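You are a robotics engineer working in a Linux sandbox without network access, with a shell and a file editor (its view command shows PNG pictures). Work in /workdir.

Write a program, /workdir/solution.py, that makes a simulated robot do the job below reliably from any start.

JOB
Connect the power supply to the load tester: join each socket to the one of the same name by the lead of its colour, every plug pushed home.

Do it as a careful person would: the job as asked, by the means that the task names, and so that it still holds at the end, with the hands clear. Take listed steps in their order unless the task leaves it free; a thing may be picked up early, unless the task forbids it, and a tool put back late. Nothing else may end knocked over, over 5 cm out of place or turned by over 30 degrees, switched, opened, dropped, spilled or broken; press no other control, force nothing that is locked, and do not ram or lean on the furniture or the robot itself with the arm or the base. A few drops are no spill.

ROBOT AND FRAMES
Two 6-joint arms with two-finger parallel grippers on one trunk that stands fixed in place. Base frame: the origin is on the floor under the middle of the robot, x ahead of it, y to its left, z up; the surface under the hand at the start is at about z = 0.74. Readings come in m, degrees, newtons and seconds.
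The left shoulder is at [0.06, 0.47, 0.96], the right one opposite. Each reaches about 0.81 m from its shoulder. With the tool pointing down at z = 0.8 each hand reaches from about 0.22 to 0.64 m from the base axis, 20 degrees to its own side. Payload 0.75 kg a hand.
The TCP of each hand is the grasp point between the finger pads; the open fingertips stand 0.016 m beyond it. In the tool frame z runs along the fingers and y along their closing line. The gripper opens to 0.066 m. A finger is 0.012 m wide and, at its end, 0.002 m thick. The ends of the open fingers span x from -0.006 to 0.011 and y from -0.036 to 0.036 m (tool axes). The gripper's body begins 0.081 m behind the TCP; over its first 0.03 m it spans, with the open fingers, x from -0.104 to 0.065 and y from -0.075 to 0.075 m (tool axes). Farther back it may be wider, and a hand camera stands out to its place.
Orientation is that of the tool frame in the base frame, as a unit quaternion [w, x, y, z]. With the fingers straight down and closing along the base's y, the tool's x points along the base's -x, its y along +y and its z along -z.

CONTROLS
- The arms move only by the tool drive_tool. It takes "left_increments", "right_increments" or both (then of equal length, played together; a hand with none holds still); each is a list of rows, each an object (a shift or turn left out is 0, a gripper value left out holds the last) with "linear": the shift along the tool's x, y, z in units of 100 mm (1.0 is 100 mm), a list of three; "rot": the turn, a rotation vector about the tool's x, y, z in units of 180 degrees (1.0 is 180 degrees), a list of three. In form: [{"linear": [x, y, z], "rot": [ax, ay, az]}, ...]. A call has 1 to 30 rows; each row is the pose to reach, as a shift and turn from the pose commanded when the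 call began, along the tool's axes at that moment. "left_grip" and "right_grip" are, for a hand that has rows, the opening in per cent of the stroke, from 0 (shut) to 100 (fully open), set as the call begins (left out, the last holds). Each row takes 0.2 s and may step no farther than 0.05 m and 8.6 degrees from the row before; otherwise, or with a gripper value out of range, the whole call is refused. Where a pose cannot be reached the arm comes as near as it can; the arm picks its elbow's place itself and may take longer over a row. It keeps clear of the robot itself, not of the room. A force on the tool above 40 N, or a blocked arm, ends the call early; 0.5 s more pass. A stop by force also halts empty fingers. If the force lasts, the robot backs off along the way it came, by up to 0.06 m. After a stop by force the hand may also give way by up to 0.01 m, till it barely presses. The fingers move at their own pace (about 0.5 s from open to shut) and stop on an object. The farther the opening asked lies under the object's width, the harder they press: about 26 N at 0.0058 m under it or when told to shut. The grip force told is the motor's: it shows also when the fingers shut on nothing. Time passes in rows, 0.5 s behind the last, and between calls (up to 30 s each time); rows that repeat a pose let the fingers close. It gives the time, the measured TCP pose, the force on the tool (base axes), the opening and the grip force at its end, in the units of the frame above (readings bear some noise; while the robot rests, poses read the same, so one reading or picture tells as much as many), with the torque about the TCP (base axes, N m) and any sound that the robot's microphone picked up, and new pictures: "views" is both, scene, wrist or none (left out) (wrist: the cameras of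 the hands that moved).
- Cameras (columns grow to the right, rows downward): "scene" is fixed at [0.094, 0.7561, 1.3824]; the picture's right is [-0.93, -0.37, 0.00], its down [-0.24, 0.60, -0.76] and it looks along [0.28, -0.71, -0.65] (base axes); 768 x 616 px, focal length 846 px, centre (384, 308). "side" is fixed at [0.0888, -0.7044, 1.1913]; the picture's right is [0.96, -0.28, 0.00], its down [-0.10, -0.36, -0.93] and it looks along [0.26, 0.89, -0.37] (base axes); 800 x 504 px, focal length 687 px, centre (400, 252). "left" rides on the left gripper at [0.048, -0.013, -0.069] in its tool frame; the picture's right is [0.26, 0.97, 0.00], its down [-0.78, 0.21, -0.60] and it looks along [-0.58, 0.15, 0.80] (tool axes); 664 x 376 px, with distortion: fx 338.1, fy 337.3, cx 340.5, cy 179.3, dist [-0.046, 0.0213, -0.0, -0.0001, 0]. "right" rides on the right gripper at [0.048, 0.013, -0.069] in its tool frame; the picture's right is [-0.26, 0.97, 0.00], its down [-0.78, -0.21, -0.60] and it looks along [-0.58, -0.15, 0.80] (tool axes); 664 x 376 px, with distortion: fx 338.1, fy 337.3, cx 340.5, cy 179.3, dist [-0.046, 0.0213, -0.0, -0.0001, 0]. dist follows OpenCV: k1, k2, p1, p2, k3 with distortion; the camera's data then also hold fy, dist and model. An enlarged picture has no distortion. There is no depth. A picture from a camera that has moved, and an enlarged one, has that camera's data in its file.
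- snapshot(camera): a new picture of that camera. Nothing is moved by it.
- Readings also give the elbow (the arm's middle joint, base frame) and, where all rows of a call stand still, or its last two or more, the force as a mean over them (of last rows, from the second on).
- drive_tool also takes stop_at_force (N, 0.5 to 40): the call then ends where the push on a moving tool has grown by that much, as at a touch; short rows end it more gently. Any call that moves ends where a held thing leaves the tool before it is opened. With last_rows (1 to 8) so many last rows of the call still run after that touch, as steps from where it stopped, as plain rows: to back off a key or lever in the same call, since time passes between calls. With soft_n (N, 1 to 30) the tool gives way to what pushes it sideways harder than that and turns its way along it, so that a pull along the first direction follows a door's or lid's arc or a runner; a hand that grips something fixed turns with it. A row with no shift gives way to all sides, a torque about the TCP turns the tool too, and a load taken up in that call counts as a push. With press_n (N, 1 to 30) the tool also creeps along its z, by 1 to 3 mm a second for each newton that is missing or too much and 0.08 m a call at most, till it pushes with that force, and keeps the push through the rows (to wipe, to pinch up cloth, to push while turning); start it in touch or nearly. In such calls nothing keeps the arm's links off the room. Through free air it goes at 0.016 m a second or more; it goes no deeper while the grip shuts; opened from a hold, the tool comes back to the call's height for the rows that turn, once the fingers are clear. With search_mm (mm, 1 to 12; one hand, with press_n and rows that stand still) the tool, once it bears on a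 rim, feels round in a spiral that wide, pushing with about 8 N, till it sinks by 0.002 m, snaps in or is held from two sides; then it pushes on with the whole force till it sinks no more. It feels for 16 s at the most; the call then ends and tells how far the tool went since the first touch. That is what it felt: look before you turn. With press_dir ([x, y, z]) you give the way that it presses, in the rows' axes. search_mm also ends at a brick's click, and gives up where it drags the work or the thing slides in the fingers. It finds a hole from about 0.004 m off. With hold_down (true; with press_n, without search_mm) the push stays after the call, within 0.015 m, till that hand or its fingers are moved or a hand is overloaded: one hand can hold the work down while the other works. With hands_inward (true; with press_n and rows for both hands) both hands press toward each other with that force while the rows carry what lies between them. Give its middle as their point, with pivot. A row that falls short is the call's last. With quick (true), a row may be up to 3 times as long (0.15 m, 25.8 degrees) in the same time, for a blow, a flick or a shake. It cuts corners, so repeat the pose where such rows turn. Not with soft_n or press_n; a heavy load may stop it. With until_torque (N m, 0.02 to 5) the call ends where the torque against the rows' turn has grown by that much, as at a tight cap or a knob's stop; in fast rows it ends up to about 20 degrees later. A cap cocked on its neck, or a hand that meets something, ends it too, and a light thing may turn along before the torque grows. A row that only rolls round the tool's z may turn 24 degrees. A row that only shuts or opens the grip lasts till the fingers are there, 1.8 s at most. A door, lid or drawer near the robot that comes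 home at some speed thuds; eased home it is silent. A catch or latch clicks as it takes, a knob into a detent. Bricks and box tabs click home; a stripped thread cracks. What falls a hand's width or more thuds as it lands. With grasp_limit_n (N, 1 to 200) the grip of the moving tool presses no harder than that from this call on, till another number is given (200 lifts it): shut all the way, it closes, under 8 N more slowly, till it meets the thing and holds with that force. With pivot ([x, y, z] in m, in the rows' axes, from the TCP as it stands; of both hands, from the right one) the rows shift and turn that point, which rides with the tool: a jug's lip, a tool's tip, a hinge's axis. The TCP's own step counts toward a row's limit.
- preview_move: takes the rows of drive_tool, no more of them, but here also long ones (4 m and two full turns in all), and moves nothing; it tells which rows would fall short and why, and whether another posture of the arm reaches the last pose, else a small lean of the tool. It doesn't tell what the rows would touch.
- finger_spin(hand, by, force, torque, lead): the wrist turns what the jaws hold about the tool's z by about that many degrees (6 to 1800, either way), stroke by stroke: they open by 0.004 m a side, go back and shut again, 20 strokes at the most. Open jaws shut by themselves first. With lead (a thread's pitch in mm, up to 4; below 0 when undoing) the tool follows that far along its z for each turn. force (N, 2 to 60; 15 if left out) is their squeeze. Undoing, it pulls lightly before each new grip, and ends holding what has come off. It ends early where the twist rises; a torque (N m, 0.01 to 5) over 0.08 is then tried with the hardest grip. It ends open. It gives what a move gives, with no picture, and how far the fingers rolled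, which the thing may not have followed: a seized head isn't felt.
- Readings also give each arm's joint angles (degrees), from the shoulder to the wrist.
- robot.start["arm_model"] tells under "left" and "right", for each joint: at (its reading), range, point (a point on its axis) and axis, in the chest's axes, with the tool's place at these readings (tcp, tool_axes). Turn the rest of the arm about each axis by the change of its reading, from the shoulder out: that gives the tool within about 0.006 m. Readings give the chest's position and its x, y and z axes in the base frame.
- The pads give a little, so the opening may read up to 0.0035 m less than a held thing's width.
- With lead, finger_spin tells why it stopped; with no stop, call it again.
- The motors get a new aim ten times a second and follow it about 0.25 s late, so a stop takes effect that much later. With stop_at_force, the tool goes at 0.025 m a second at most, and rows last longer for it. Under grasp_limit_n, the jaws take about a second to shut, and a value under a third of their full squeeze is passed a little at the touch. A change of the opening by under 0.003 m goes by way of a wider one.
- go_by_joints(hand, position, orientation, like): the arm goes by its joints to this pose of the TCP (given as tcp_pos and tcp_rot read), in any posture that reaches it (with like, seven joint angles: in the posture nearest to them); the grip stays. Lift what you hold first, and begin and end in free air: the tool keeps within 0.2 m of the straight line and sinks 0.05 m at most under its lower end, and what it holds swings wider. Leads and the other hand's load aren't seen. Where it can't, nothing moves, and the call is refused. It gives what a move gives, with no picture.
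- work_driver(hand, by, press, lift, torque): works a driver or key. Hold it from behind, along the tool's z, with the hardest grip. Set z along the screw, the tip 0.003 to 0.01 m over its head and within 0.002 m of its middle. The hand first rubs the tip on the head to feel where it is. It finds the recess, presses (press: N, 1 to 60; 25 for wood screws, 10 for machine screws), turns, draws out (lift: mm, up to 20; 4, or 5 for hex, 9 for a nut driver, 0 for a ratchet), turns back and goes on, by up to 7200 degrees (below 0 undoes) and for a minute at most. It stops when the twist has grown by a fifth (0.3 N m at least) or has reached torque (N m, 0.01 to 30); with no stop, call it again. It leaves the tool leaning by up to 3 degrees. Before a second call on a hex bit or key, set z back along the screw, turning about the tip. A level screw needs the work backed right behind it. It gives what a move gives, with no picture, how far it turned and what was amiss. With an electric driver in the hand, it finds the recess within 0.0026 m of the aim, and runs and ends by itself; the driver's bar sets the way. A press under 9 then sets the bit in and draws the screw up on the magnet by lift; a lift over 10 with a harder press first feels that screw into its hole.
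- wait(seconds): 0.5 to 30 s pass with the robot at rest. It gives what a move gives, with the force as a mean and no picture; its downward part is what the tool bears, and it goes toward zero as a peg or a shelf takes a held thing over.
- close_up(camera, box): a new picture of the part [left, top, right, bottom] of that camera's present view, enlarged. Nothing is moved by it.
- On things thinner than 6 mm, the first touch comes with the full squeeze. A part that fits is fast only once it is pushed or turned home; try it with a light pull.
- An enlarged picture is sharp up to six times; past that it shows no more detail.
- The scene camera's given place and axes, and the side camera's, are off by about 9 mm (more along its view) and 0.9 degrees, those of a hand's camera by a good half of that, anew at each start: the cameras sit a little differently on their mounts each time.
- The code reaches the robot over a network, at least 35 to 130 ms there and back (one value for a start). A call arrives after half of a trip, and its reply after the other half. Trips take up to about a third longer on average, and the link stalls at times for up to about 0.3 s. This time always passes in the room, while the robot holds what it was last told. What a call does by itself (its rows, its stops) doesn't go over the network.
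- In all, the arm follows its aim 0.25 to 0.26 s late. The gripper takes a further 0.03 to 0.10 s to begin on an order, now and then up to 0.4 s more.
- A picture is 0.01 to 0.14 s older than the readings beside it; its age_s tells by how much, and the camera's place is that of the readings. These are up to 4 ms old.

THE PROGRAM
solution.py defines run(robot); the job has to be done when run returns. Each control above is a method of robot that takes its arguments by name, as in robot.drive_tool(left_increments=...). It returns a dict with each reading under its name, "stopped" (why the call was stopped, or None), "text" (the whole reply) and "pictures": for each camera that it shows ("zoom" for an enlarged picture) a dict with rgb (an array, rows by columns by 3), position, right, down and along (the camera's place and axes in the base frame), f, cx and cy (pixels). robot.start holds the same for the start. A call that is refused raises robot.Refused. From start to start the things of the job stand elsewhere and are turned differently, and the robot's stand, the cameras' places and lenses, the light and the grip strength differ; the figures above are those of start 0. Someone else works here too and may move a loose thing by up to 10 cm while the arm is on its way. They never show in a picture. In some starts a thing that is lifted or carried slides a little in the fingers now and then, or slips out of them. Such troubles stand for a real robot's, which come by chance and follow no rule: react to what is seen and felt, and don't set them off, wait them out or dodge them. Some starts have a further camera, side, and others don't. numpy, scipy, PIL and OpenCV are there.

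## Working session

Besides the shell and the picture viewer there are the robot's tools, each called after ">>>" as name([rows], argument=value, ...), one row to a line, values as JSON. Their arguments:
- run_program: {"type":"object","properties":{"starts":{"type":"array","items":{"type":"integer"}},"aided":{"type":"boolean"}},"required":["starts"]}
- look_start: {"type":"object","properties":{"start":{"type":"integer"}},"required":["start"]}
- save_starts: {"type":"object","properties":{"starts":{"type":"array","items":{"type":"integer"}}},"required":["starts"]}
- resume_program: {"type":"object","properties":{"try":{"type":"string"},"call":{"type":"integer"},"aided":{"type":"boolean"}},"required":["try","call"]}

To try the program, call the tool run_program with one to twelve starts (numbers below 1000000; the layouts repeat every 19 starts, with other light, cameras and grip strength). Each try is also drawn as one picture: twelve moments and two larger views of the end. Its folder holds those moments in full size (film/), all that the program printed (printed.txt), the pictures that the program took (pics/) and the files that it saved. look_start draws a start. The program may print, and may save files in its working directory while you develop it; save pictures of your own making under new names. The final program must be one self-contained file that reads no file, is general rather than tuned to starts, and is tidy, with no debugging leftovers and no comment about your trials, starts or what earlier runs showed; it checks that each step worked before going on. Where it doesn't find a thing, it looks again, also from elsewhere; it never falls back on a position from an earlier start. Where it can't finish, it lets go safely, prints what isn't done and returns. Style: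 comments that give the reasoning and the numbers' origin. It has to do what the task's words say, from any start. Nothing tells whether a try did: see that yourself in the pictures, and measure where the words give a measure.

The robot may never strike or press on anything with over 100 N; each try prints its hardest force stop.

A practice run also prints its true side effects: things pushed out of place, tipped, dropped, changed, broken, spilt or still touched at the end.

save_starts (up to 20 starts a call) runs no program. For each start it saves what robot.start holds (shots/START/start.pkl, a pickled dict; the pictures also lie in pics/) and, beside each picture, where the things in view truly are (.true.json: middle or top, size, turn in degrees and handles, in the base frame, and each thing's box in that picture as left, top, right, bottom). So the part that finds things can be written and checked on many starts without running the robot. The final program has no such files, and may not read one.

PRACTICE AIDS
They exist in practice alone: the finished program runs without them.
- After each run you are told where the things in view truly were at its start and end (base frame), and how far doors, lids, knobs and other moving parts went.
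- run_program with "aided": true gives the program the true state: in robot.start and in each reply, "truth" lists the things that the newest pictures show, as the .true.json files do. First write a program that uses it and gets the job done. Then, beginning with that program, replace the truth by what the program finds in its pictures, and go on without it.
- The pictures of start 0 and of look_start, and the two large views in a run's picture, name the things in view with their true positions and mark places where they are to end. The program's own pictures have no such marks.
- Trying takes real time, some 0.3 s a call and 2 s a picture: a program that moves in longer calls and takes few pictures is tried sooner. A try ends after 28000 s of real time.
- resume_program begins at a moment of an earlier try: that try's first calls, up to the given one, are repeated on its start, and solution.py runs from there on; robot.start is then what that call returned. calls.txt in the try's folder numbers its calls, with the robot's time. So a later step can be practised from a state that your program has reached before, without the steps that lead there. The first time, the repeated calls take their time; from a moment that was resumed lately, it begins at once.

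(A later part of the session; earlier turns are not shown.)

```bash
cd /workdir && cat dev/p7.py
```

```text
# ---------------------------------------------------------------- looking

class Eyes:
    """What the hands' cameras find out. The fixed cameras are too far off to be of use."""

    def __init__(self, rig, bench):
        self.rig, self.bench, self.arms = rig, bench, rig.arms
        self.pile, self.lifted = (), ()  # the Leads as last seen, and those of them that have been lifted since

    def look_at(self, targets, R, distance, opening=STROKE):
        """Take a picture of each arm's target, with the tool turned as R has it for that arm.
        The target shows just beyond the fingertips. What is out of reach is left out."""
        goals = {}
        for arm, target in targets.items():
            eye = arm.mount[:3, 3]
            sight = eye + unit(np.array([9, 0, 25]) * MM - eye) * distance
            goals[arm] = arm.nearest(pose(target - R[arm] @ sight, R[arm]))
        goals = {arm: T for arm, T in goals.items() if arm.margin(T) > -0.5 * DEG}
        idle = {arm: self.bench.aside(arm) for arm in self.arms if len(self.bench.boxes) == 2}
        return list(self.rig.travel({**idle, **goals}, dict.fromkeys(goals, opening), look=goals).values()) if goals else []

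    def face(self, aside, yaw, lean, roll, distance):
        """Each arm looks at its own side's panel."""
        targets = {arm: place(self.bench.boxes[box], (0, aside, 0.035)) for arm, box in zip(self.arms, BOXES)}
        return self.look_at(targets, dict.fromkeys(targets, turned(yaw * DEG, 0, roll * DEG) @ tool_axes(lean * DEG)), distance)

    def calibrate(self):
        """Find the boxes, and learn the arms' errors by seeing them from several sides."""
        rig, bench = self.rig, self.bench
        for arm in self.arms:
            rig.sync(arm)
        first = rig.rest(self.arms, 3, dict.fromkeys(self.arms, STROKE), look=self.arms)
        for arm in self.arms:
            bench.fit_fingers(arm, [first[arm]])
        views, bench.sightings = [], []

        def search(new):
            for view in new:
                views.append(view)
                bench.search(view)

        # Sweep along the far half of what the arms reach, till both boxes have shown.
        for aside in (0, 0.09, -0.09, 0.18, -0.18):
            targets = {arm: (0.49, y + aside, TABLE + 0.03) for arm, y in zip(self.arms, (0.2, -0.07))}
            search(self.look_at(targets, dict.fromkeys(targets, tool_axes(28 * DEG)), 0.28))
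            if len(bench.boxes) == 2:
                break
        else:
            raise Setback('the supply and the tester are not both in sight')
        for stance in ((0, 0, 15, 0, 0.22), (0.06, 30, 24, 0, 0.26), (0, 28, 22, 8, 0.22), (0, 25, 36, -10, 0.19),
                       (0, -5, 30, 0, 0.19), (0, -25, 36, 10, 0.21), (-0.06, -28, 20, -8, 0.25)):
            search(self.face(*stance))
        # Seeing the other arm's box too ties the two arms' frames together. The right arm has the farther to go.
        for arm, box, inner, yaw, distance in zip(self.arms, ('tester', 'supply'), (0.045, -0.015), (-20, 42), (0.26, 0.3)):
            search(self.look_at({arm: place(bench.boxes[box], (0, inner, 0.035))}, {arm: turned(yaw * DEG) @ tool_axes(35 * DEG)}, distance))
        for arm in self.arms:
            bench.fit_fingers(arm, [first[arm]] + [view for view in views if view.arm is arm])
        bench.adjust()
        print('sightings', collections.Counter((arm.hand, box) for arm, _, box, _ in bench.sightings), file=LOG)  # dev
        # With the errors roughly known, panels that were only partly in view count as well.
        bench.sightings = []
        for view, box in itertools.product(views, BOXES):
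            bench.sight(view, box)
        bench.adjust()
        print('sightings', collections.Counter((arm.hand, box) for arm, _, box, _ in bench.sightings), np.sort(bench.misfits)[-4:], file=LOG)  # dev
        print('boxes', *(np.r_[T[:3, 3] / MM, heading(T) / DEG] for T in bench.boxes.values()), file=LOG)  # dev

    def screen(self, view, margin=1.0):
        """Mask the fingers, the boxes and the plugs that are home. Gives the camera's pose."""
        camera = view.arm.camera(view)
        view.screens = view.fingers(margin) + self.bench.cases(camera) + self.bench.seated(camera, 1.5 * margin)
        return camera

    def plugs_in(self, view, colour, near=None):
        """The loose plugs in a view as (worth, pose); with `near`, only those about that pose."""
        camera, found = self.screen(view), []

        def wanted(point):
            return 0.1 < point[0] < 0.7 and (near is None or norm(point - near[:3, 3]) < 0.04)

        for fit in find_plugs(view, camera, colour, TABLE, wanted, near):
            whole = len(Plug(colour).edges(inverse(fit.T)[:3, 3]).points)
            print('  plug', view.arm.hand, colour, (camera @ fit.T)[:3, 3] / MM, round(fit.likeness, 2), fit.found, fit.expected, whole, file=LOG)  # dev
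            if fit.likeness > 0.55 and fit.share > 0.5 and fit.found > 0.4 * whole:
                found.append((fit.likeness + fit.found / whole - norm(fit.T[:3, 3]), camera @ fit.T))
        return found

    def overview(self, aside):
        """Three pictures a hand. Between them they leave nothing hidden behind the fingers."""
        views, sides = [], dict(zip(self.arms, (1, -1)))
        for depth, apart, lean, yaw, opening in ((0.28, 0.16, -18, -15, STROKE), (0.24, 0.24, -18, 0, STROKE), (0.24, 0.2, 0, -15, 0)):
            targets = {arm: (self.bench.wall - depth, self.bench.middle + aside + side * apart, TABLE) for arm, side in sides.items()}
            views += self.look_at(targets, {arm: turned(side * yaw * DEG) @ tool_axes(lean * DEG) for arm, side in sides.items()},
                                  0.31, opening)
        return views

    def survey(self):
        """Look the table over. Gives the leads that aren't fully plugged in, from the bottom up."""
        bench, views = self.bench, []
        sighted = {colour: [] for colour in COLOURS if bench.open_ends(colour)}

        def search(new):
            views.extend(new)
            for view, colour in itertools.product(new, sighted):
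                sighted[colour] += self.plugs_in(view, colour)

        def loose(colour):
            """The clearest plugs that one cable can join."""
            plugs = [bench.home(colour, end) for end in (0, 1) if (colour, end) in bench.plugged]
            for _, T in sorted(sighted[colour], key=lambda item: -item[0]):
                if len(plugs) < 2 and all(0.025 < norm(T[:3, 3] - other[:3, 3]) < CABLE + 0.07 for other in plugs):
                    plugs.append(T)
            return plugs

        def pile():
            for view in views:
                self.screen(view, 2.0)
            chart = Chart(views, (0.14, bench.middle - 0.45), (0.46, 0.9))
            self.chart = chart  # dev
            leads = {colour: chart.lead(colour, loose(colour)[::-1], bench.open_ends(colour)) for colour in filter(loose, sighted)}
            # The lead that was lifted has come to lie on the rest, but for those that rode along on it.
            order = sorted((lead for lead in self.pile if lead.colour in leads), key=lambda lead: (
                lead not in self.lifted and lead.strayed(leads[lead.colour]), lead in self.lifted))
            return chart.piled(leads.values(), [lead.colour for lead in order])

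        for aside in (0, 0.08, -0.08):
            search(self.overview(aside))
            if all(map(loose, sighted)):
                break
        leads = pile()
        unseen = [(self.arms[end], lead.plugs[end]) for lead in leads for end in (0, 1) if not lead.found[end]]
        for arm, T in unseen:
            search(self.look_at({arm: T[:3, 3]}, {arm: tool_axes(-12 * DEG)}, 0.22))
        self.pile, self.lifted = pile() if unseen else leads, ()
        return self.pile

    def refit(self, view, hold):
        """Move a Hold to where its plug or cable shows now. Tells whether it does show."""
        station, before = hold.station, hold.T
        if station.on_plug:
            found = self.plugs_in(view, hold.colour, hold.T)
            if found:
                hold.T = max(found, key=lambda item: item[0])[1] @ inverse(station.plug)
            print('refit', view.arm.hand, len(found), step_to(before, hold.T) / U, file=LOG)  # dev
            return bool(found)
        along, across = np.arange(-24, 25, 2) * MM, np.arange(-25, 25.1, 0.5) * MM
        grid = np.stack(np.meshgrid(along, across, [1.5 * RADIUS], indexing='ij'), -1)[:, :, 0]
        there = inverse(self.screen(view)) @ hold.T
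        X, eye = place(there, grid), inverse(there)[:3, 3]
        tint = colour_scores(sample(view.rgb, view.project(X)))[..., COLOURS.index(hold.colour)] * view.shows(X)
        # Seen from aside, the cable covers a wider strip of the table.
        whole = np.abs(tint.sum(1) * 0.5 * MM * eye[2] / norm(eye[1:]) - 2.2 * RADIUS) < RADIUS
        if whole.sum() >= 8:
            slope, offset = np.polyfit(along[whole], tint[whole] @ across / tint[whole].sum(1), 1)
            hold.T = hold.T @ pose((0, offset, 0), turned(np.arctan(slope)))
        print('refit cable', view.arm.hand, whole.sum(), np.median(tint.sum(1)) / 2, step_to(before, hold.T) / U, file=LOG)  # dev
        return whole.sum() >= 8

    def see_grip(self, view, hold):
        """Measure how a held plug sits. It can only slide and tip between the fingers; if it
        isn't where it was, it has done so, and the search is widened."""
        arm, plug = view.arm, Plug(hold.colour)
        view.screens, prior, best = view.fingers(0.0), inverse(arm.mount) @ hold.grip, None
        for wide in (1, 3):
            spread = np.diag([2 * MM * wide, 0.3 * MM, 1.5 * MM * wide, 0.7 * DEG, 3 * DEG * wide, 0.7 * DEG]) ** 2
            fit = fit_edges(view, plug, prior, prior, spread, (8, 5, 3, 1.5, 0.8, 0.5)[-3 - wide:])
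            best = fit if best is None or fit.found > 1.2 * best.found else best
            if best.share > 0.7:
                break
        print('held', arm.hand, best.found, best.expected, step_to(prior, best.T) / U, 'tip', place(inverse(arm.mount @ best.T), TIP) / MM, 'lean', round(np.arctan2(*(arm.mount @ best.T)[[2, 0], 0] * (1, -1)) / DEG, 1), file=LOG)  # dev
        SHOWN.append((view, [best]))  # dev
        if best.share > 0.45:
            hold.grip = arm.mount @ best.T
        view.screens = view.fingers(1.0) + [(part, inverse(best.T), 0.6) for part in plug.parts]

    def see_socket(self, view, hold):
        """The held plug's socket, as this picture shows it beside that plug."""
        self.see_grip(view, hold)
        view.screens += self.bench.seated(view.arm.camera(view), 1.2)
        box = list(BOXES)[hold.end]
        panel, fit = self.bench.sight(view, box)
        print('socket', fit.found, fit.expected, step_to(self.bench.boxes[box], panel) / U, file=LOG)  # dev
        SHOWN[-1][1].append(fit)  # dev
        return panel @ pose(socket_at(box, hold.colour))

    def see_gap(self, view, camera, plug):
        """How far a plug stands out of its socket, as (gap, edge points found); None if it isn't
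        there. Its edges can't be told from the frame's next to the panel, so those are masked.
        A plug has play to turn about its nose, and its cable draws it towards the other box."""
        bench, (colour, end) = self.bench, plug
        view.screens = view.fingers(1.0) + bench.cases(camera, 2.5) + bench.seated(camera, 1.0, bench.plugged - {plug})
        home, lever = inverse(camera) @ bench.home(*plug), pose((NOSE, 0, 0))
        spread = carried(inverse(lever)) @ spread_of((3, 0.6, 0.3), (0.5, 0.5, 4)) @ carried(inverse(lever)).T
        guesses = [home @ lever @ pose((-out * MM, 0, 0), turned((1 - 2 * end) * yaw * DEG)) @ inverse(lever)
                   for out, yaw in ((0, 0), (2, 9), (6, 0))]
        fit = max((fit_edges(view, Plug(colour), T, T, spread, (4, 2, 1.2, 0.7)) for T in guesses), key=lambda fit: fit.found)
        # An empty frame has edges of that colour too, but doesn't fill the plug's top with it.
        top = place(fit.T, np.array(list(itertools.product((-10, -6, -2), (-3, 0, 3), [6]))) * MM)
        tint = colour_scores(sample(view.rgb, view.project(top)[None]))[0, :, COLOURS.index(colour)] * view.shows(top)
        SHOWN[-1][1].append(fit)  # dev
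        print('inspect', plug, fit.found, fit.expected, round(float(tint.mean()), 2), step_to(home, fit.T) / U, file=LOG)  # dev
        if 'REPLAY' in globals(): SEEN.append((plug, fit.found, fit.share, tint.mean(), inverse(home) @ fit.T))  # dev
        if fit.share > 0.45 and fit.found > 20 and tint.mean() > 0.75:
            # The rounded rear edge makes a plug look 0.8 mm longer. Askew, it stands on one corner.
            off = inverse(home) @ fit.T
            return max(-off[0, 3] - 0.8 * MM, WIDTH[colour] / 2 * MM * abs(off[1, 0])), fit.found
        return None

    def inspect(self, plugs):
        """How far each of these plugs stands out of its socket. One that shows there from none
        of four sides is left out."""
        bench, seen = self.bench, collections.defaultdict(list)
        for count, (aside, yaw) in enumerate(((0, 18), (0, -18), (0.05, 0), (-0.05, 0))):
            if count >= 2 and all(plug in seen for plug in plugs):
                break
            for view in self.face(aside, yaw, 22, 0, 0.23):
                camera, end = view.arm.camera(view), self.arms.index(view.arm)
                box = list(BOXES)[end]
                view.screens = view.fingers(1.0) + bench.seated(camera, 1.2, bench.plugged | plugs)
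                panel, fit = bench.sight(view, box)
                SHOWN.append((view, [fit]))  # dev
                for plug in sorted(plugs):
                    sighting = plug[1] == end and self.see_gap(view, bench.boxes[box] @ inverse(panel) @ camera, plug)
                    if sighting:
                        seen[plug].append(sighting)
        return {plug: np.average(np.array(found)[:, 0], weights=np.array(found)[:, 1]) for plug, found in seen.items()}


# ---------------------------------------------------------------- handling

# A held plug meets its socket best when aimed 2 mm high and 0.4 mm to the arm's own side, as the
# wrist gives way at the touch. The socket's chamfer takes about 1.5 mm; after a miss the aim
# goes round by that much.
AIMS = np.array([(0, 0), (0, 1), (1, 0.5), (-1, 0.5), (0, -1.2), (1.5, 1.5), (-1.5, -0.5)]) + (0.4, 2.0)
# Sideways pushes, in N, that rock a plug past the edges it catches on.
ROCKING = 2.5 * np.array([(1, 0), (1, 1), (-1, 1), (-1, -1), (1, -1), (0, 0)])


class Hands:
    """Taking up, carrying, laying down and plugging in."""

    def __init__(self, rig, bench, eyes):
        self.rig, self.bench, self.eyes = rig, bench, eyes

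    @property
    def holds(self):
        return [arm.hold for arm in self.rig.arms if arm.hold]

    def check(self):
        """Each hand has to read the width of what it holds, less what the pads give."""
        for hold in self.holds:
            if not -4.5 * MM < hold.arm.opening - hold.station.width < 1.5 * MM:
                raise Setback(f'the {hold.arm.hand} hand has no proper hold on the {hold.colour} lead')

    def take(self, holds):
        """Grasp a lead. Two looks on the way down make up for the arms' errors, and show
        whether it has been moved meanwhile."""
        rig, arms = self.rig, [hold.arm for hold in holds]

        def backed(distance):
            return {hold.arm: hold.backed(distance) for hold in holds}

        # Wide fingers hide less of the plug, but there isn't always room for them.
        wide = {hold.arm: max(opening for opening in hold.opening + np.array([0, 7, 14]) * MM if opening == hold.opening
                              or cramp(hold.arm, self.bench, hold.backed(0.018), opening) < HOPELESS) for hold in holds}
        views = rig.travel({**{arm: self.bench.aside(arm) for arm in rig.arms}, **backed(0.045)}, wide, look=arms)
        far = [self.eyes.refit(views[hold.arm], hold) for hold in holds]
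        views = rig.drive(backed(0.018), 12, 1, look=arms)
        near = [self.eyes.refit(views[hold.arm], hold) for hold in holds]
        if not np.logical_or(far, near).all():
            raise Setback(f'the {holds[0].colour} lead is not where it was')
        rig.drive(backed(0.015), 6, 1, {hold.arm: hold.opening for hold in holds})
        rig.settle(backed(0.015), 1.5)
        on_plugs = {hold.arm: hold.backed(0) for hold in holds if hold.station.on_plug}
        rig.drive(backed(0), 5, 1, touching=len(on_plugs) < len(holds))
        rig.settle(on_plugs, 1.2)
        for hold in holds:
            print('down', hold.arm.hand, step_to(hold.backed(0), hold.arm.tool) / U, place(hold.arm.tool, TIP) / MM, hold.arm.force, file=LOG)  # dev
            hold.arm.hold = hold
        rig.rest(arms, 3, dict.fromkeys(arms, 0))
        for hold in holds:
            # The fingers centre the plug and square it up; the rest is as it lay.
            step = step_to(hold.grip, inverse(hold.arm.tool) @ hold.T @ hold.station.plug)
            hold.grip = stepped(hold.grip, step * (1, 0, 1, 0, 1, 0))
            print('shut', hold.arm.hand, round(hold.arm.opening / MM, 1), step / U, file=LOG)  # dev
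        self.check()

    def carry(self, *legs, pace=20, touching=False, look=()):
        """Take the held plugs through the legs, each a pose for either end of the lead."""
        routes = {hold.arm: [hold.carrying(leg[hold.end]) for leg in legs] for hold in self.holds}
        views = self.rig.drive(routes, pace, 1, look=look, touching=touching)
        self.check()
        return views

    def plugs(self):
        """Where the held plugs are; an end that isn't held is given the other's pose."""
        return [self.holds[0].plug, self.holds[-1].plug]

    def let_go(self, holds, room=0.0):
        """Open, and draw the fingers back the way they came."""
        arms = [hold.arm for hold in holds]
        self.rig.rest(arms, 3, {hold.arm: max(hold.opening, hold.arm.opening + 5 * MM) + room for hold in holds})
        for arm in arms:
            arm.hold = None
        self.rig.drive({arm: arm.tool @ pose((0, 0, -0.045)) for arm in arms}, 12)

    def lay_down(self, spot):
        """Lower the lead, from above that spot, and let go."""
        self.carry(lifted(spot.plugs, 0.012, 4 * MM), pace=12, touching=True)
        self.carry(lifted(spot.plugs, 0, 2 * MM), pace=4, touching=True)
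        self.let_go(self.holds, 4 * MM)

    def plug_in(self, hold):
        """Steer a plug by sight to just before its socket, then push till its latch snaps."""
        rig, arm, mating = self.rig, hold.arm, Mating(self, hold)
        for y, z in AIMS * (1 - 2 * rig.arms.index(arm), 1):
            for gap in (18, 8):
                mating.socket = self.eyes.see_socket(rig.drive({arm: mating.at(-gap, y, z)}, 5, 1, look=[arm])[arm], hold)
                print('nose', mating.nose, file=LOG)  # dev
                self.check()
                if cramp(arm, self.bench, hold.carrying(self.bench.home(hold.colour, hold.end)), hold.station.width) >= HOPELESS:
                    raise Setback(f'the {hold.colour} plug has slid in the fingers')
            for gap in (4.5, 1.8):
                rig.drive({arm: mating.at(-gap, y, z)}, 2, 1)
            print('try', hold.colour, hold.end, y, z, mating.nose, file=LOG)  # dev
            if mating.press(y, z):
                print('HOME', hold.colour, hold.end, arm.hand, y, z, mating.nose, file=LOG)  # dev
                return self.let_go([hold])
            mating.push([mating.nose - (back, 0, 0) for back in (1, 2.5, 4)], [(-1, 0, 0)] * 3)
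            rig.drive({arm: mating.at(-14, y, z)}, 4, touching=True)
        raise Setback(f'the {hold.colour} plug does not go in')

    def push_home(self, hold, most):
        """Push on a plug that already sits in its socket, with `most` N at the most."""
        mating = Mating(self, hold)
        mating.press(*mating.nose[1:], mating.nose[0], most)
        self.let_go([hold])


class Mating:
    """A held plug at its socket. Points are those of its nose, in mm from the socket's mouth."""

    def __init__(self, hands, hold):
        self.hands, self.hold, self.rig = hands, hold, hands.rig
        self.socket = hands.bench.home(hold.colour, hold.end) @ pose((HOME, 0, 0))

    @property
    def nose(self):
        return place(inverse(self.socket) @ self.hold.plug, (NOSE, 0, 0)) / MM

    def at(self, *point):
        """The tool's pose that has the nose at this point."""
        return self.hold.carrying(self.socket @ pose(np.array(point) * MM - (NOSE, 0, 0)))

    @property
    def latched(self):
        return 'snap' in self.rig.heard

    def push(self, points, forces):
        """One row for each point, with the fingertips pushing by these forces, in N."""
        arm = self.hold.arm
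        try:
            self.rig.send({arm: arm.commands([self.at(*point) for point in points], np.array(forces, float) @ self.socket[:3, :3].T)})
        finally:
            # The robot may call itself blocked at the very snap; that plug is not to be drawn back.
            if self.latched:
                self.hands.bench.plugged.add((self.hold.colour, self.hold.end))
        print('push', np.array(forces[-1]), self.nose, arm.force, self.latched, file=LOG)  # dev
        self.hands.check()

    def press(self, y, z, depth=0.0, most=27):
        """Touch, and push harder step by step as long as the plug goes in. Tells whether its latch
        snapped. The nose reads below 0.3 mm on the rim and 4 mm where the latch begins."""
        force = 7
        self.rig.heard.discard('snap')
        self.push([(depth + x, y, z) for x in (-0.5, 0, 0.3, 0.5, 0.5)], [(share * force, 0, 0) for share in (0, 0.2, 0.6, 1, 1)])
        depths = [self.nose[0]]
        while not self.latched and force < most:
            force += 2
            self.push([self.nose + (1.2 if depths[-1] < 1 else 2.5, 0, 0)] * len(ROCKING), [(force, *way) for way in ROCKING])
            depths.append(self.nose[0])
            if depths[-1] < 0.3 or len(depths) > 3 and depths[-1] < min(4, depths[-3] + 0.3):
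                break
        if self.latched:
            # The snap relieves the arm, so push once more, up to the stop.
            force += 3
            self.push([self.nose + (1, 0, 0)] * 3, [(force, 0, 0)] * 3)
        # Ease off: the sprung arm would jump once it is free.
        self.push([self.nose] * 5, [(force * share, 0, 0) for share in (0.7, 0.4, 0.2, 0, 0)])
        return self.latched
```

```bash
cd /workdir && cat dev/p8.py dev/rec.py dev/replay.py dev/ed.py
```

```text
# ---------------------------------------------------------------- the job

CARRY = 0.06  # the height for moving a lead over the others: its middle sags by up to 4 cm
SLACK = 8 * MM  # by which a carried lead's plugs are kept closer than its length
LOW, TAUT = 0.02, 3 * MM  # the same two for a lead that runs under a loop: a lying plug is 13 mm high
SEATED = 1.9 * MM  # a plug that is home measures up to 1.5 mm out, one before its latch 4 mm


class Job:
    """Looks, plans and does one step at a time. A setback only leads to the next look."""

    def __init__(self, robot):
        self.rig = Rig(robot)
        self.arms, self.bench = self.rig.arms, Bench(self.rig.arms)
        self.eyes = Eyes(self.rig, self.bench)
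        self.hands = Hands(self.rig, self.bench, self.eyes)
        self.planner = None
        self.lead, self.others, self.loops = None, (), ()  # the lead in hand, all the rest, and those plugged in
        self.doubted = set()                 # plugs whose pushing was cut short, or that may have come out
        self.proud = {}                      # how far the plugs stand out that may not be home
        self.pushes = collections.Counter()  # how often each of them has been pushed again

    def step(self):
        """Do the next thing. Tells whether the job is done."""
        bench = self.bench
        if not self.planner:
            self.eyes.calibrate()
            self.planner = Planner(self.arms, bench)
        self.loops = tuple(self.planner.loops[colour] for colour in COLOURS if not bench.open_ends(colour))
        if 'pop' in self.rig.heard:
            self.rig.heard.remove('pop')
            self.doubted |= bench.plugged
        if self.doubted:
            self.verify(self.doubted)
            return False
        if len(self.loops) == len(COLOURS):
            return self.verify(set(bench.plugged))
        pile = self.eyes.survey()
        note_survey(self, pile)  # dev
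        step = self.planner.next_step(pile, self.loops)
        if not step:
            raise Setback('a lead is nowhere to be seen')
        self.lead, spot = next(lead for lead in pile if lead.colour == step[0]), step[1]
        self.others = tuple(lead for lead in pile if lead is not self.lead) + self.loops
        note_plan(self, spot)  # dev
        # The plugs that this lead is about to bar the fingers from have their last chance now.
        barred = {(colour, 0) for colour in AFTER[self.lead.colour]}
        if spot:
            self.shift(spot)
        elif not barred or self.verify(barred):
            self.connect()
        return False

    def take(self, options):
        """Take the lead by these options and lift it just clear of the others. Gives the
        loops that it has still to be drawn out from under."""
        holds = [Hold(*option[1:]) for option in options]
        print('TAKE', *[f"{h.arm.hand} {o[0]:.2f} {'plug' if h.station.on_plug else 'cable'} {h.station.plug[:3, 3] / MM} {h.stance}" for o, h in zip(options, holds)], file=LOG)  # dev
        if max(option[0] for option in options) >= HOPELESS:
            raise Setback(f'there is no way to take hold of the {self.lead.colour} lead')
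        # Noted as misses beforehand, since any step from here on may fail.
        self.planner.misses += [(hold.colour, hold.T[:3, 3]) for hold in holds]
        self.hands.take(holds)
        self.hands.carry(lifted(self.hands.plugs(), LOW, TAUT), pace=8)
        del self.planner.misses[-len(holds):]
        above = self.eyes.pile[self.eyes.pile.index(self.lead):]
        self.eyes.lifted = [lead for lead in above if len(lead.crossings(self.lead))]
        if len(self.lead.ends) == 1 or any(hold.station.ringed(loop) for hold in holds for loop in self.loops):
            return []
        return [loop for loop in self.loops if len(self.lead.crossings(loop))]

    def draw_out(self, loops):
        """Draw the lead towards the robot, low and taut, till it is out from under these loops.
        Lifted sooner, it would lever their plugs askew in the sockets."""
        x = max(min(loop.cable[:, 0].min() for loop in loops) - 0.02, DECK_X + 0.085)
        plugs = self.hands.plugs()
        there = straight(x, np.mean([T[1, 3] for T in plugs]), LYING + LOW, TAUT)
        self.hands.carry(there if len(self.hands.holds) == 2 else [shifted(T, (x - T[0, 3], 0, 0)) for T in plugs], pace=10)

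    def lift(self, height):
        """The held plugs' poses, raised to this height."""
        return [shifted(T, max(height - T[2, 3], 0) * UP) for T in lifted(self.hands.plugs(), 0, SLACK - TAUT)]

    def shift(self, spot):
        """Lay the lead in another place; with one hand, if the other can't get at its end."""
        options = self.planner.shift_holds(self.lead, self.others, spot)
        self.planner.shifts[self.lead.colour] += 1
        loops = self.take(options)
        if any(len(spot.crossings(loop)) for loop in loops):
            self.hands.carry(lifted(spot.plugs, LOW, TAUT), pace=10)
        else:
            if loops:
                self.draw_out(loops)
            self.hands.carry(self.lift(LYING + CARRY), pace=12)
            self.hands.carry(lifted(spot.plugs, CARRY, SLACK))
        self.hands.lay_down(spot)

    def present(self, landing):
        """Bring the held plugs, high over the loops, before their sockets; or one over its landing."""
        colour, over, there = self.lead.colour, [], []
        for end in (0, 1):
            laid = self.planner.handed_over(self.lead, end)
            T = landing.plugs[end] if laid else self.bench.home(colour, end, 0.035)
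            over.append(shifted(T, (TABLE + OVER - T[2, 3]) * UP))
            there.append(shifted(T, CARRY * UP) if laid else self.bench.home(colour, end, 0.022))
        self.hands.carry(self.lift(TABLE + OVER), pace=12)
        self.hands.carry(over)
        self.hands.carry(there, pace=15)

    def connect(self):
        """Take the loose ends and plug them in, one after the other. Where the tester's socket is
        too far for the right arm, that lays its end down within the left arm's reach."""
        options, (_, landing) = self.planner.plug_holds(self.lead, self.others)
        loops = self.take(options)
        if loops:
            self.draw_out(loops)
        self.present(landing)
        for hold in self.hands.holds:
            if not self.planner.handed_over(self.lead, hold.end):
                self.plug_in(hold)
        if landing:
            self.hands.lay_down(landing)

    def plug_in(self, hold):
        self.doubted = {(hold.colour, hold.end)}
        self.hands.plug_in(hold)
        self.doubted = set()

    def verify(self, plugs):
        """Look at these plugs' sockets, and tell whether there was nothing to mend. A plug that sits
        there but hasn't snapped or stands out is pushed again. One that did snap but doesn't show
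        may only be hidden: it counts as out once it is seen on the table."""
        bench, gaps = self.bench, self.eyes.inspect(plugs)
        print('GAPS', {f'{plug[0][0]}{plug[1]}': round(float(gap / MM), 1) for plug, gap in sorted(gaps.items())}, file=LOG)  # dev
        unseen = plugs & bench.plugged - set(gaps)
        views = self.eyes.overview(0) if unseen else []
        out = {plug for plug in unseen if any(self.eyes.plugs_in(view, plug[0]) for view in views)}
        self.proud = {plug: gap for plug, gap in gaps.items() if gap > SEATED or plug not in bench.plugged}
        bench.plugged, self.doubted = bench.plugged - out | set(gaps), set()
        again = [plug for plug in self.proud if self.pushes[plug] < 2]
        for plug in again:
            self.reseat(*plug)
        return not (out or again)

    def reseat(self, colour, end):
        """Take a plug where it stands out of its socket, if the fingers fit there, and push it home."""
        bench, plug = self.bench, (colour, end)
        self.pushes[plug] += 1
        plugs = [bench.home(colour, k) @ pose((-self.proud[plug] * (k == end), 0, 0)) for k in (0, 1)]
        others = [loop for loop in self.planner.loops.values() if loop.colour != colour and (loop.colour, end) in bench.plugged]
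        cost, *way = self.planner.firm_hold(Lead(colour, plugs), end, others)
        hold = Hold(*way)
        print('RESEAT', plug, round(self.proud[plug] / MM, 1), cost, file=LOG)  # dev
        if cost < 2.5:
            # Plugs that are home are masked in the pictures, and this one has to show.
            bench.plugged.remove(plug)
            try:
                self.hands.take([hold])
            finally:
                bench.plugged.add(plug)
            # Behind its latch it only needs setting straight.
            self.hands.push_home(hold, 13 if self.proud[plug] < 3 * MM else 23)

    def refuge(self):
        """The nearest good place to lay down the lead in hand."""
        planner, colour = self.planner, self.lead.colour
        ends = self.bench.open_ends(colour)
        spots = planner.spots(colour, ends) + [self.lead] * (ends == self.lead.ends)
        return min(spots, key=lambda spot: planner.uneven(spot, self.others) + sum(
            cramp(hold.arm, self.bench, hold.carrying(spot.plugs[hold.end]), hold.opening)
            + 8 * norm(hold.plug[:3, 3] - spot.plugs[hold.end][:3, 3]) for hold in self.hands.holds))

    def unload(self):
        """Put down what the hands still hold."""
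        hands = self.hands
        for hold in hands.holds:
            # A plug that has slid may still hang in the fingers by its boot or cable.
            hold.station = copy.copy(hold.station)
            hold.station.width = hold.arm.opening
        loose = [hold for hold in hands.holds if hold.arm.opening < 1.5 * MM or hold.plug[2, 3] < LYING + 15 * MM
                 or (hold.colour, hold.end) in self.bench.plugged]
        if loose:
            hands.let_go(loose)
        if not hands.holds:
            return
        spot, plugs = self.refuge(), hands.plugs()
        if any(norm((hold.plug - spot.plugs[hold.end])[:2, 3]) > 0.02 for hold in hands.holds):
            # Straight back first, in case a nose is in its socket.
            back = [T @ pose((-0.02 * (T[0, 0] > 0.8), 0, 0)) for T in plugs]
            hands.carry(back, pace=4, touching=True)
            hands.carry([shifted(T, max(LYING + CARRY - T[2, 3], 0) * UP) for T in back], lifted(spot.plugs, CARRY, SLACK))
        hands.lay_down(spot)

    def recover(self):
        """Get the hands free. The robot may report a slip a move late, hence the repeats."""
        for _ in range(3):
            try:
                return self.unload()
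            except Setback as setback:
                print(f'While letting go: {setback}.')
        for hold in self.hands.holds:
            with contextlib.suppress(Setback):
                self.rig.drive({hold.arm: shifted(hold.arm.tool, (LYING + 0.01 - hold.plug[2, 3]) * UP)}, 8, touching=True)
            with contextlib.suppress(Setback):
                self.hands.let_go([hold])


def run(robot):
    job = Job(robot)
    if 'RESUME' in globals(): job = restore(RESUME, robot)  # dev
    # Five leads, a few laid aside and a few handed over take a dozen steps; the rest is for setbacks.
    for count in range(STEPS):
        try:
            checkpoint(job)  # dev
            if job.step():
                break
        except Setback as setback:
            print('SETBACK', setback, file=LOG); note_setback(job)  # dev
            print(f'Setback: {setback}.')
            job.recover()
    with contextlib.suppress(Setback):
        job.rig.travel({arm: job.bench.aside(arm) if job.planner else arm.raised(arm.tool) for arm in job.arms})
    missing = [f'{colour} at the {box}' for colour in COLOURS for end, box in enumerate(BOXES)
               if (colour, end) not in job.bench.plugged - set(job.proud)]
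    print('Not pushed home: ' + ', '.join(missing) if missing else 'All ten plugs are home.')
    note_end(job)  # dev


import io, pickle, traceback, time, os
LOG = io.StringIO()
SHOWN = collections.deque(maxlen=None if 'REPLAY' in globals() else 2)
U = np.r_[[MM] * 3, [DEG] * 3]
np.set_printoptions(precision=1, suppress=True, linewidth=220)
STORY, SEEN = [], []


class Recorder:
    def __init__(self, robot):
        self.robot, self.start, self.Refused = robot, robot.start, robot.Refused
        self.calls = [('start', {}, self.slim(robot.start))]
        self.waited, self.t0 = 0.0, time.time()
        self.truth = None

    def slim(self, reply):
        out = dict(reply)
        out['pictures'] = {k: {a: b for a, b in p.items() if a != 'rgb'} for k, p in (reply.get('pictures') or {}).items()}
        return out

    def __getattr__(self, name):
        def call(**kw):
            t = time.time()
            try:
                reply = getattr(self.robot, name)(**kw)
            except self.Refused as e:
                self.calls.append((name, pickle.loads(pickle.dumps(kw)), str(e)))
                print(f'#{len(self.calls) - 1} {name} REFUSED {e}'[:300], file=LOG)
                raise
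            t = time.time() - t
            self.waited += t
            self.calls.append((name, pickle.loads(pickle.dumps(kw)), self.slim(reply)))
            extra = [f'{k}: {v}'[:200] for k, v in reply.items() if isinstance(v, str) and k != 'text' and not k.startswith('stopped in')]
            print(f"#{len(self.calls) - 1} t={reply.get('time_s')} {name[:5]}", *([list(reply['pictures'])] if reply.get('pictures') else []), *extra, file=LOG)
            return reply
        return call


class _Saver(pickle.Pickler):
    def persistent_id(self, obj):
        if isinstance(obj, type) and globals().get(obj.__name__) is obj and obj.__module__ == __name__:
            return obj.__name__
        if isinstance(obj, Recorder):
            return '*robot'


def checkpoint(job, tag=''):
    if 'REPLAY' not in globals():
        job.eyes.chart = None
        with open(f'cp_{len(job.rig.robot.calls) - 1:03d}{tag}.pkl', 'wb') as f:
            _Saver(f).dump(job)
        open('log.txt', 'w').write(LOG.getvalue())


def restore(path, robot):
    class Loader(pickle.Unpickler):
        def persistent_load(self, name):
            return robot if name == '*robot' else globals()[name]
    return Loader(open(path, 'rb')).load()


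def note_survey(job, pile):
    job.pile = pile
    for lead in pile:
        print('LEAD', lead.colour, lead.found, *(np.r_[T[:3, 3] / MM, Rotation.from_matrix(T[:3, :3]).as_euler('ZYX', True)] for T in lead.plugs), file=LOG)


def note_plan(job, spot):
    n, ch = len(job.rig.robot.calls) - 1, job.eyes.chart
    word = job.lead.colour[0] + '+' * (len(job.lead.ends) == 1) + '>' * bool(spot)
    STORY.append(f'{word}@{n}')
    cost, plan = job.planner.last
    print('PLAN', word, round(float(cost), 2), ' '.join(s[0][0] + ('>' if s[1] else '') for s in plan), spot and spot.plugs[0][:2, 3] / MM, file=LOG)
    if 'REPLAY' in globals():
        return
    im = cv2.resize(np.uint8(ch.rgb)[::-1, ::-1, ::-1], None, fx=1.3, fy=1.3); h, w = im.shape[:2]
    px = lambda p: np.int32(np.c_[w - ((p[:, 1] - ch.corner[1]) / ch.CELL + 0.5) * 1.3, h - ((p[:, 0] - ch.corner[0]) / ch.CELL + 0.5) * 1.3] * 8)
    for l in job.pile:
        cv2.polylines(im, [px(l.cable)], False, (255, 255, 255), 1, cv2.LINE_AA, 3)
        for T, f in zip(l.plugs, l.found):
            cv2.polylines(im, [px(place(T, np.array([(-13, -1, 0), (22, -1, 0), (22, 1, 0), (-13, 1, 0)]) * MM * (1, WIDTH[l.colour] / 2, 1)))], True, (255, 255, 0) if f else (255, 0, 255), 1, cv2.LINE_AA, 3)
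    if spot: cv2.polylines(im, [px(spot.cable)], False, (255, 0, 255), 1, cv2.LINE_AA, 3)
    cv2.putText(im, f'#{n} {word}', (5, 18), 0, 0.6, (0, 255, 255), 2)
    cv2.imwrite(f'chart_{n:03d}.jpg', im)


def note_setback(job):
    STORY.append(f'!{len(job.rig.robot.calls) - 1}')


def note_end(job):
    print(' '.join(STORY), 't', job.rig.reply['time_s'])


STEPS = 28
_run = run


def run(robot):
    rec = Recorder(robot)
    try:
        _run(rec)
    except Exception:
        print(' '.join(STORY), traceback.format_exc()[-1200:])
    finally:
        print(f'real {time.time() - rec.t0:.0f}s, in calls {rec.waited:.0f}s, calls {len(rec.calls)}', file=LOG)
        if 'REPLAY' not in globals():
            pickle.dump(rec.calls, open('calls.pkl', 'wb'))
            open('log.txt', 'w').write(LOG.getvalue())
"""replay(run dir[, source]) runs a program against a try's recorded replies and returns its globals."""
import pickle, os, sys, json, cv2, numpy as np
class Over(BaseException): pass
class Replay:
    class Refused(Exception): pass
    def __init__(self, d, upto=None):
        self.d, self.calls, self.k, self.upto = d, pickle.load(open(d + '/calls.pkl', 'rb')), 0, upto
        import glob
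        self.files = {}
        for cam in ('left', 'right', 'scene', 'side', 'zoom'):
            fs = sorted(glob.glob(f'{d}/pics/*_{cam}.png'), key=lambda f: int(os.path.basename(f).split('_')[0]))
            ks = [k for k, c in enumerate(self.calls) if isinstance(c[2], dict) and cam in c[2]['pictures']]
            self.files.update({(k, cam): f for k, f in zip(ks[::-1], fs[::-1])})
        self.start = self.full(0)
    def full(self, k):
        r = dict(self.calls[k][2]); r['pictures'] = {n: dict(p) for n, p in r['pictures'].items()}
        for n, p in r['pictures'].items():
            im = cv2.imread(self.files[k, n]) if (k, n) in self.files else None
            p['rgb'] = im[..., ::-1].copy() if im is not None else np.zeros((376, 664, 3), np.uint8)
        return r
    def __getattr__(self, name):
        def call(**kw):
            self.k += 1
            if self.k >= len(self.calls) or (self.upto and self.k > self.upto): raise Over
            if self.calls[self.k][0] != name: print('DIVERGED at', self.k, name, self.calls[self.k][0]); raise Over
            if isinstance(self.calls[self.k][2], str): raise self.Refused(self.calls[self.k][2])
            return self.full(self.k)
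        return call
def replay(d, src=None, upto=None, hook=None):
    G = {'__name__': 'sol', 'REPLAY': True}
    exec(compile(open(src or d + '/solution.py').read(), 'sol', 'exec'), G)
    if hook: hook(G)
    R = Replay(d, upto)
    try: G['run'](R)
    except Over: pass
    return G
def sub(f, a, b, n=1):
    s = open(f).read(); assert s.count(a) >= 1, (f, a); assert n != 1 or s.count(a) == 1, (f, a, s.count(a))
    open(f, 'w').write(s.replace(a, b))
def span(f, first, last, new):
    """replace from `first` up to (not including) `last` (None: the end)"""
    s = open(f).read(); assert s.count(first) == 1, (f, first, s.count(first)); i = s.index(first)
    j = len(s) if last is None else s.index(last, i + len(first))
    open(f, 'w').write(s[:i] + new + s[j:])
```

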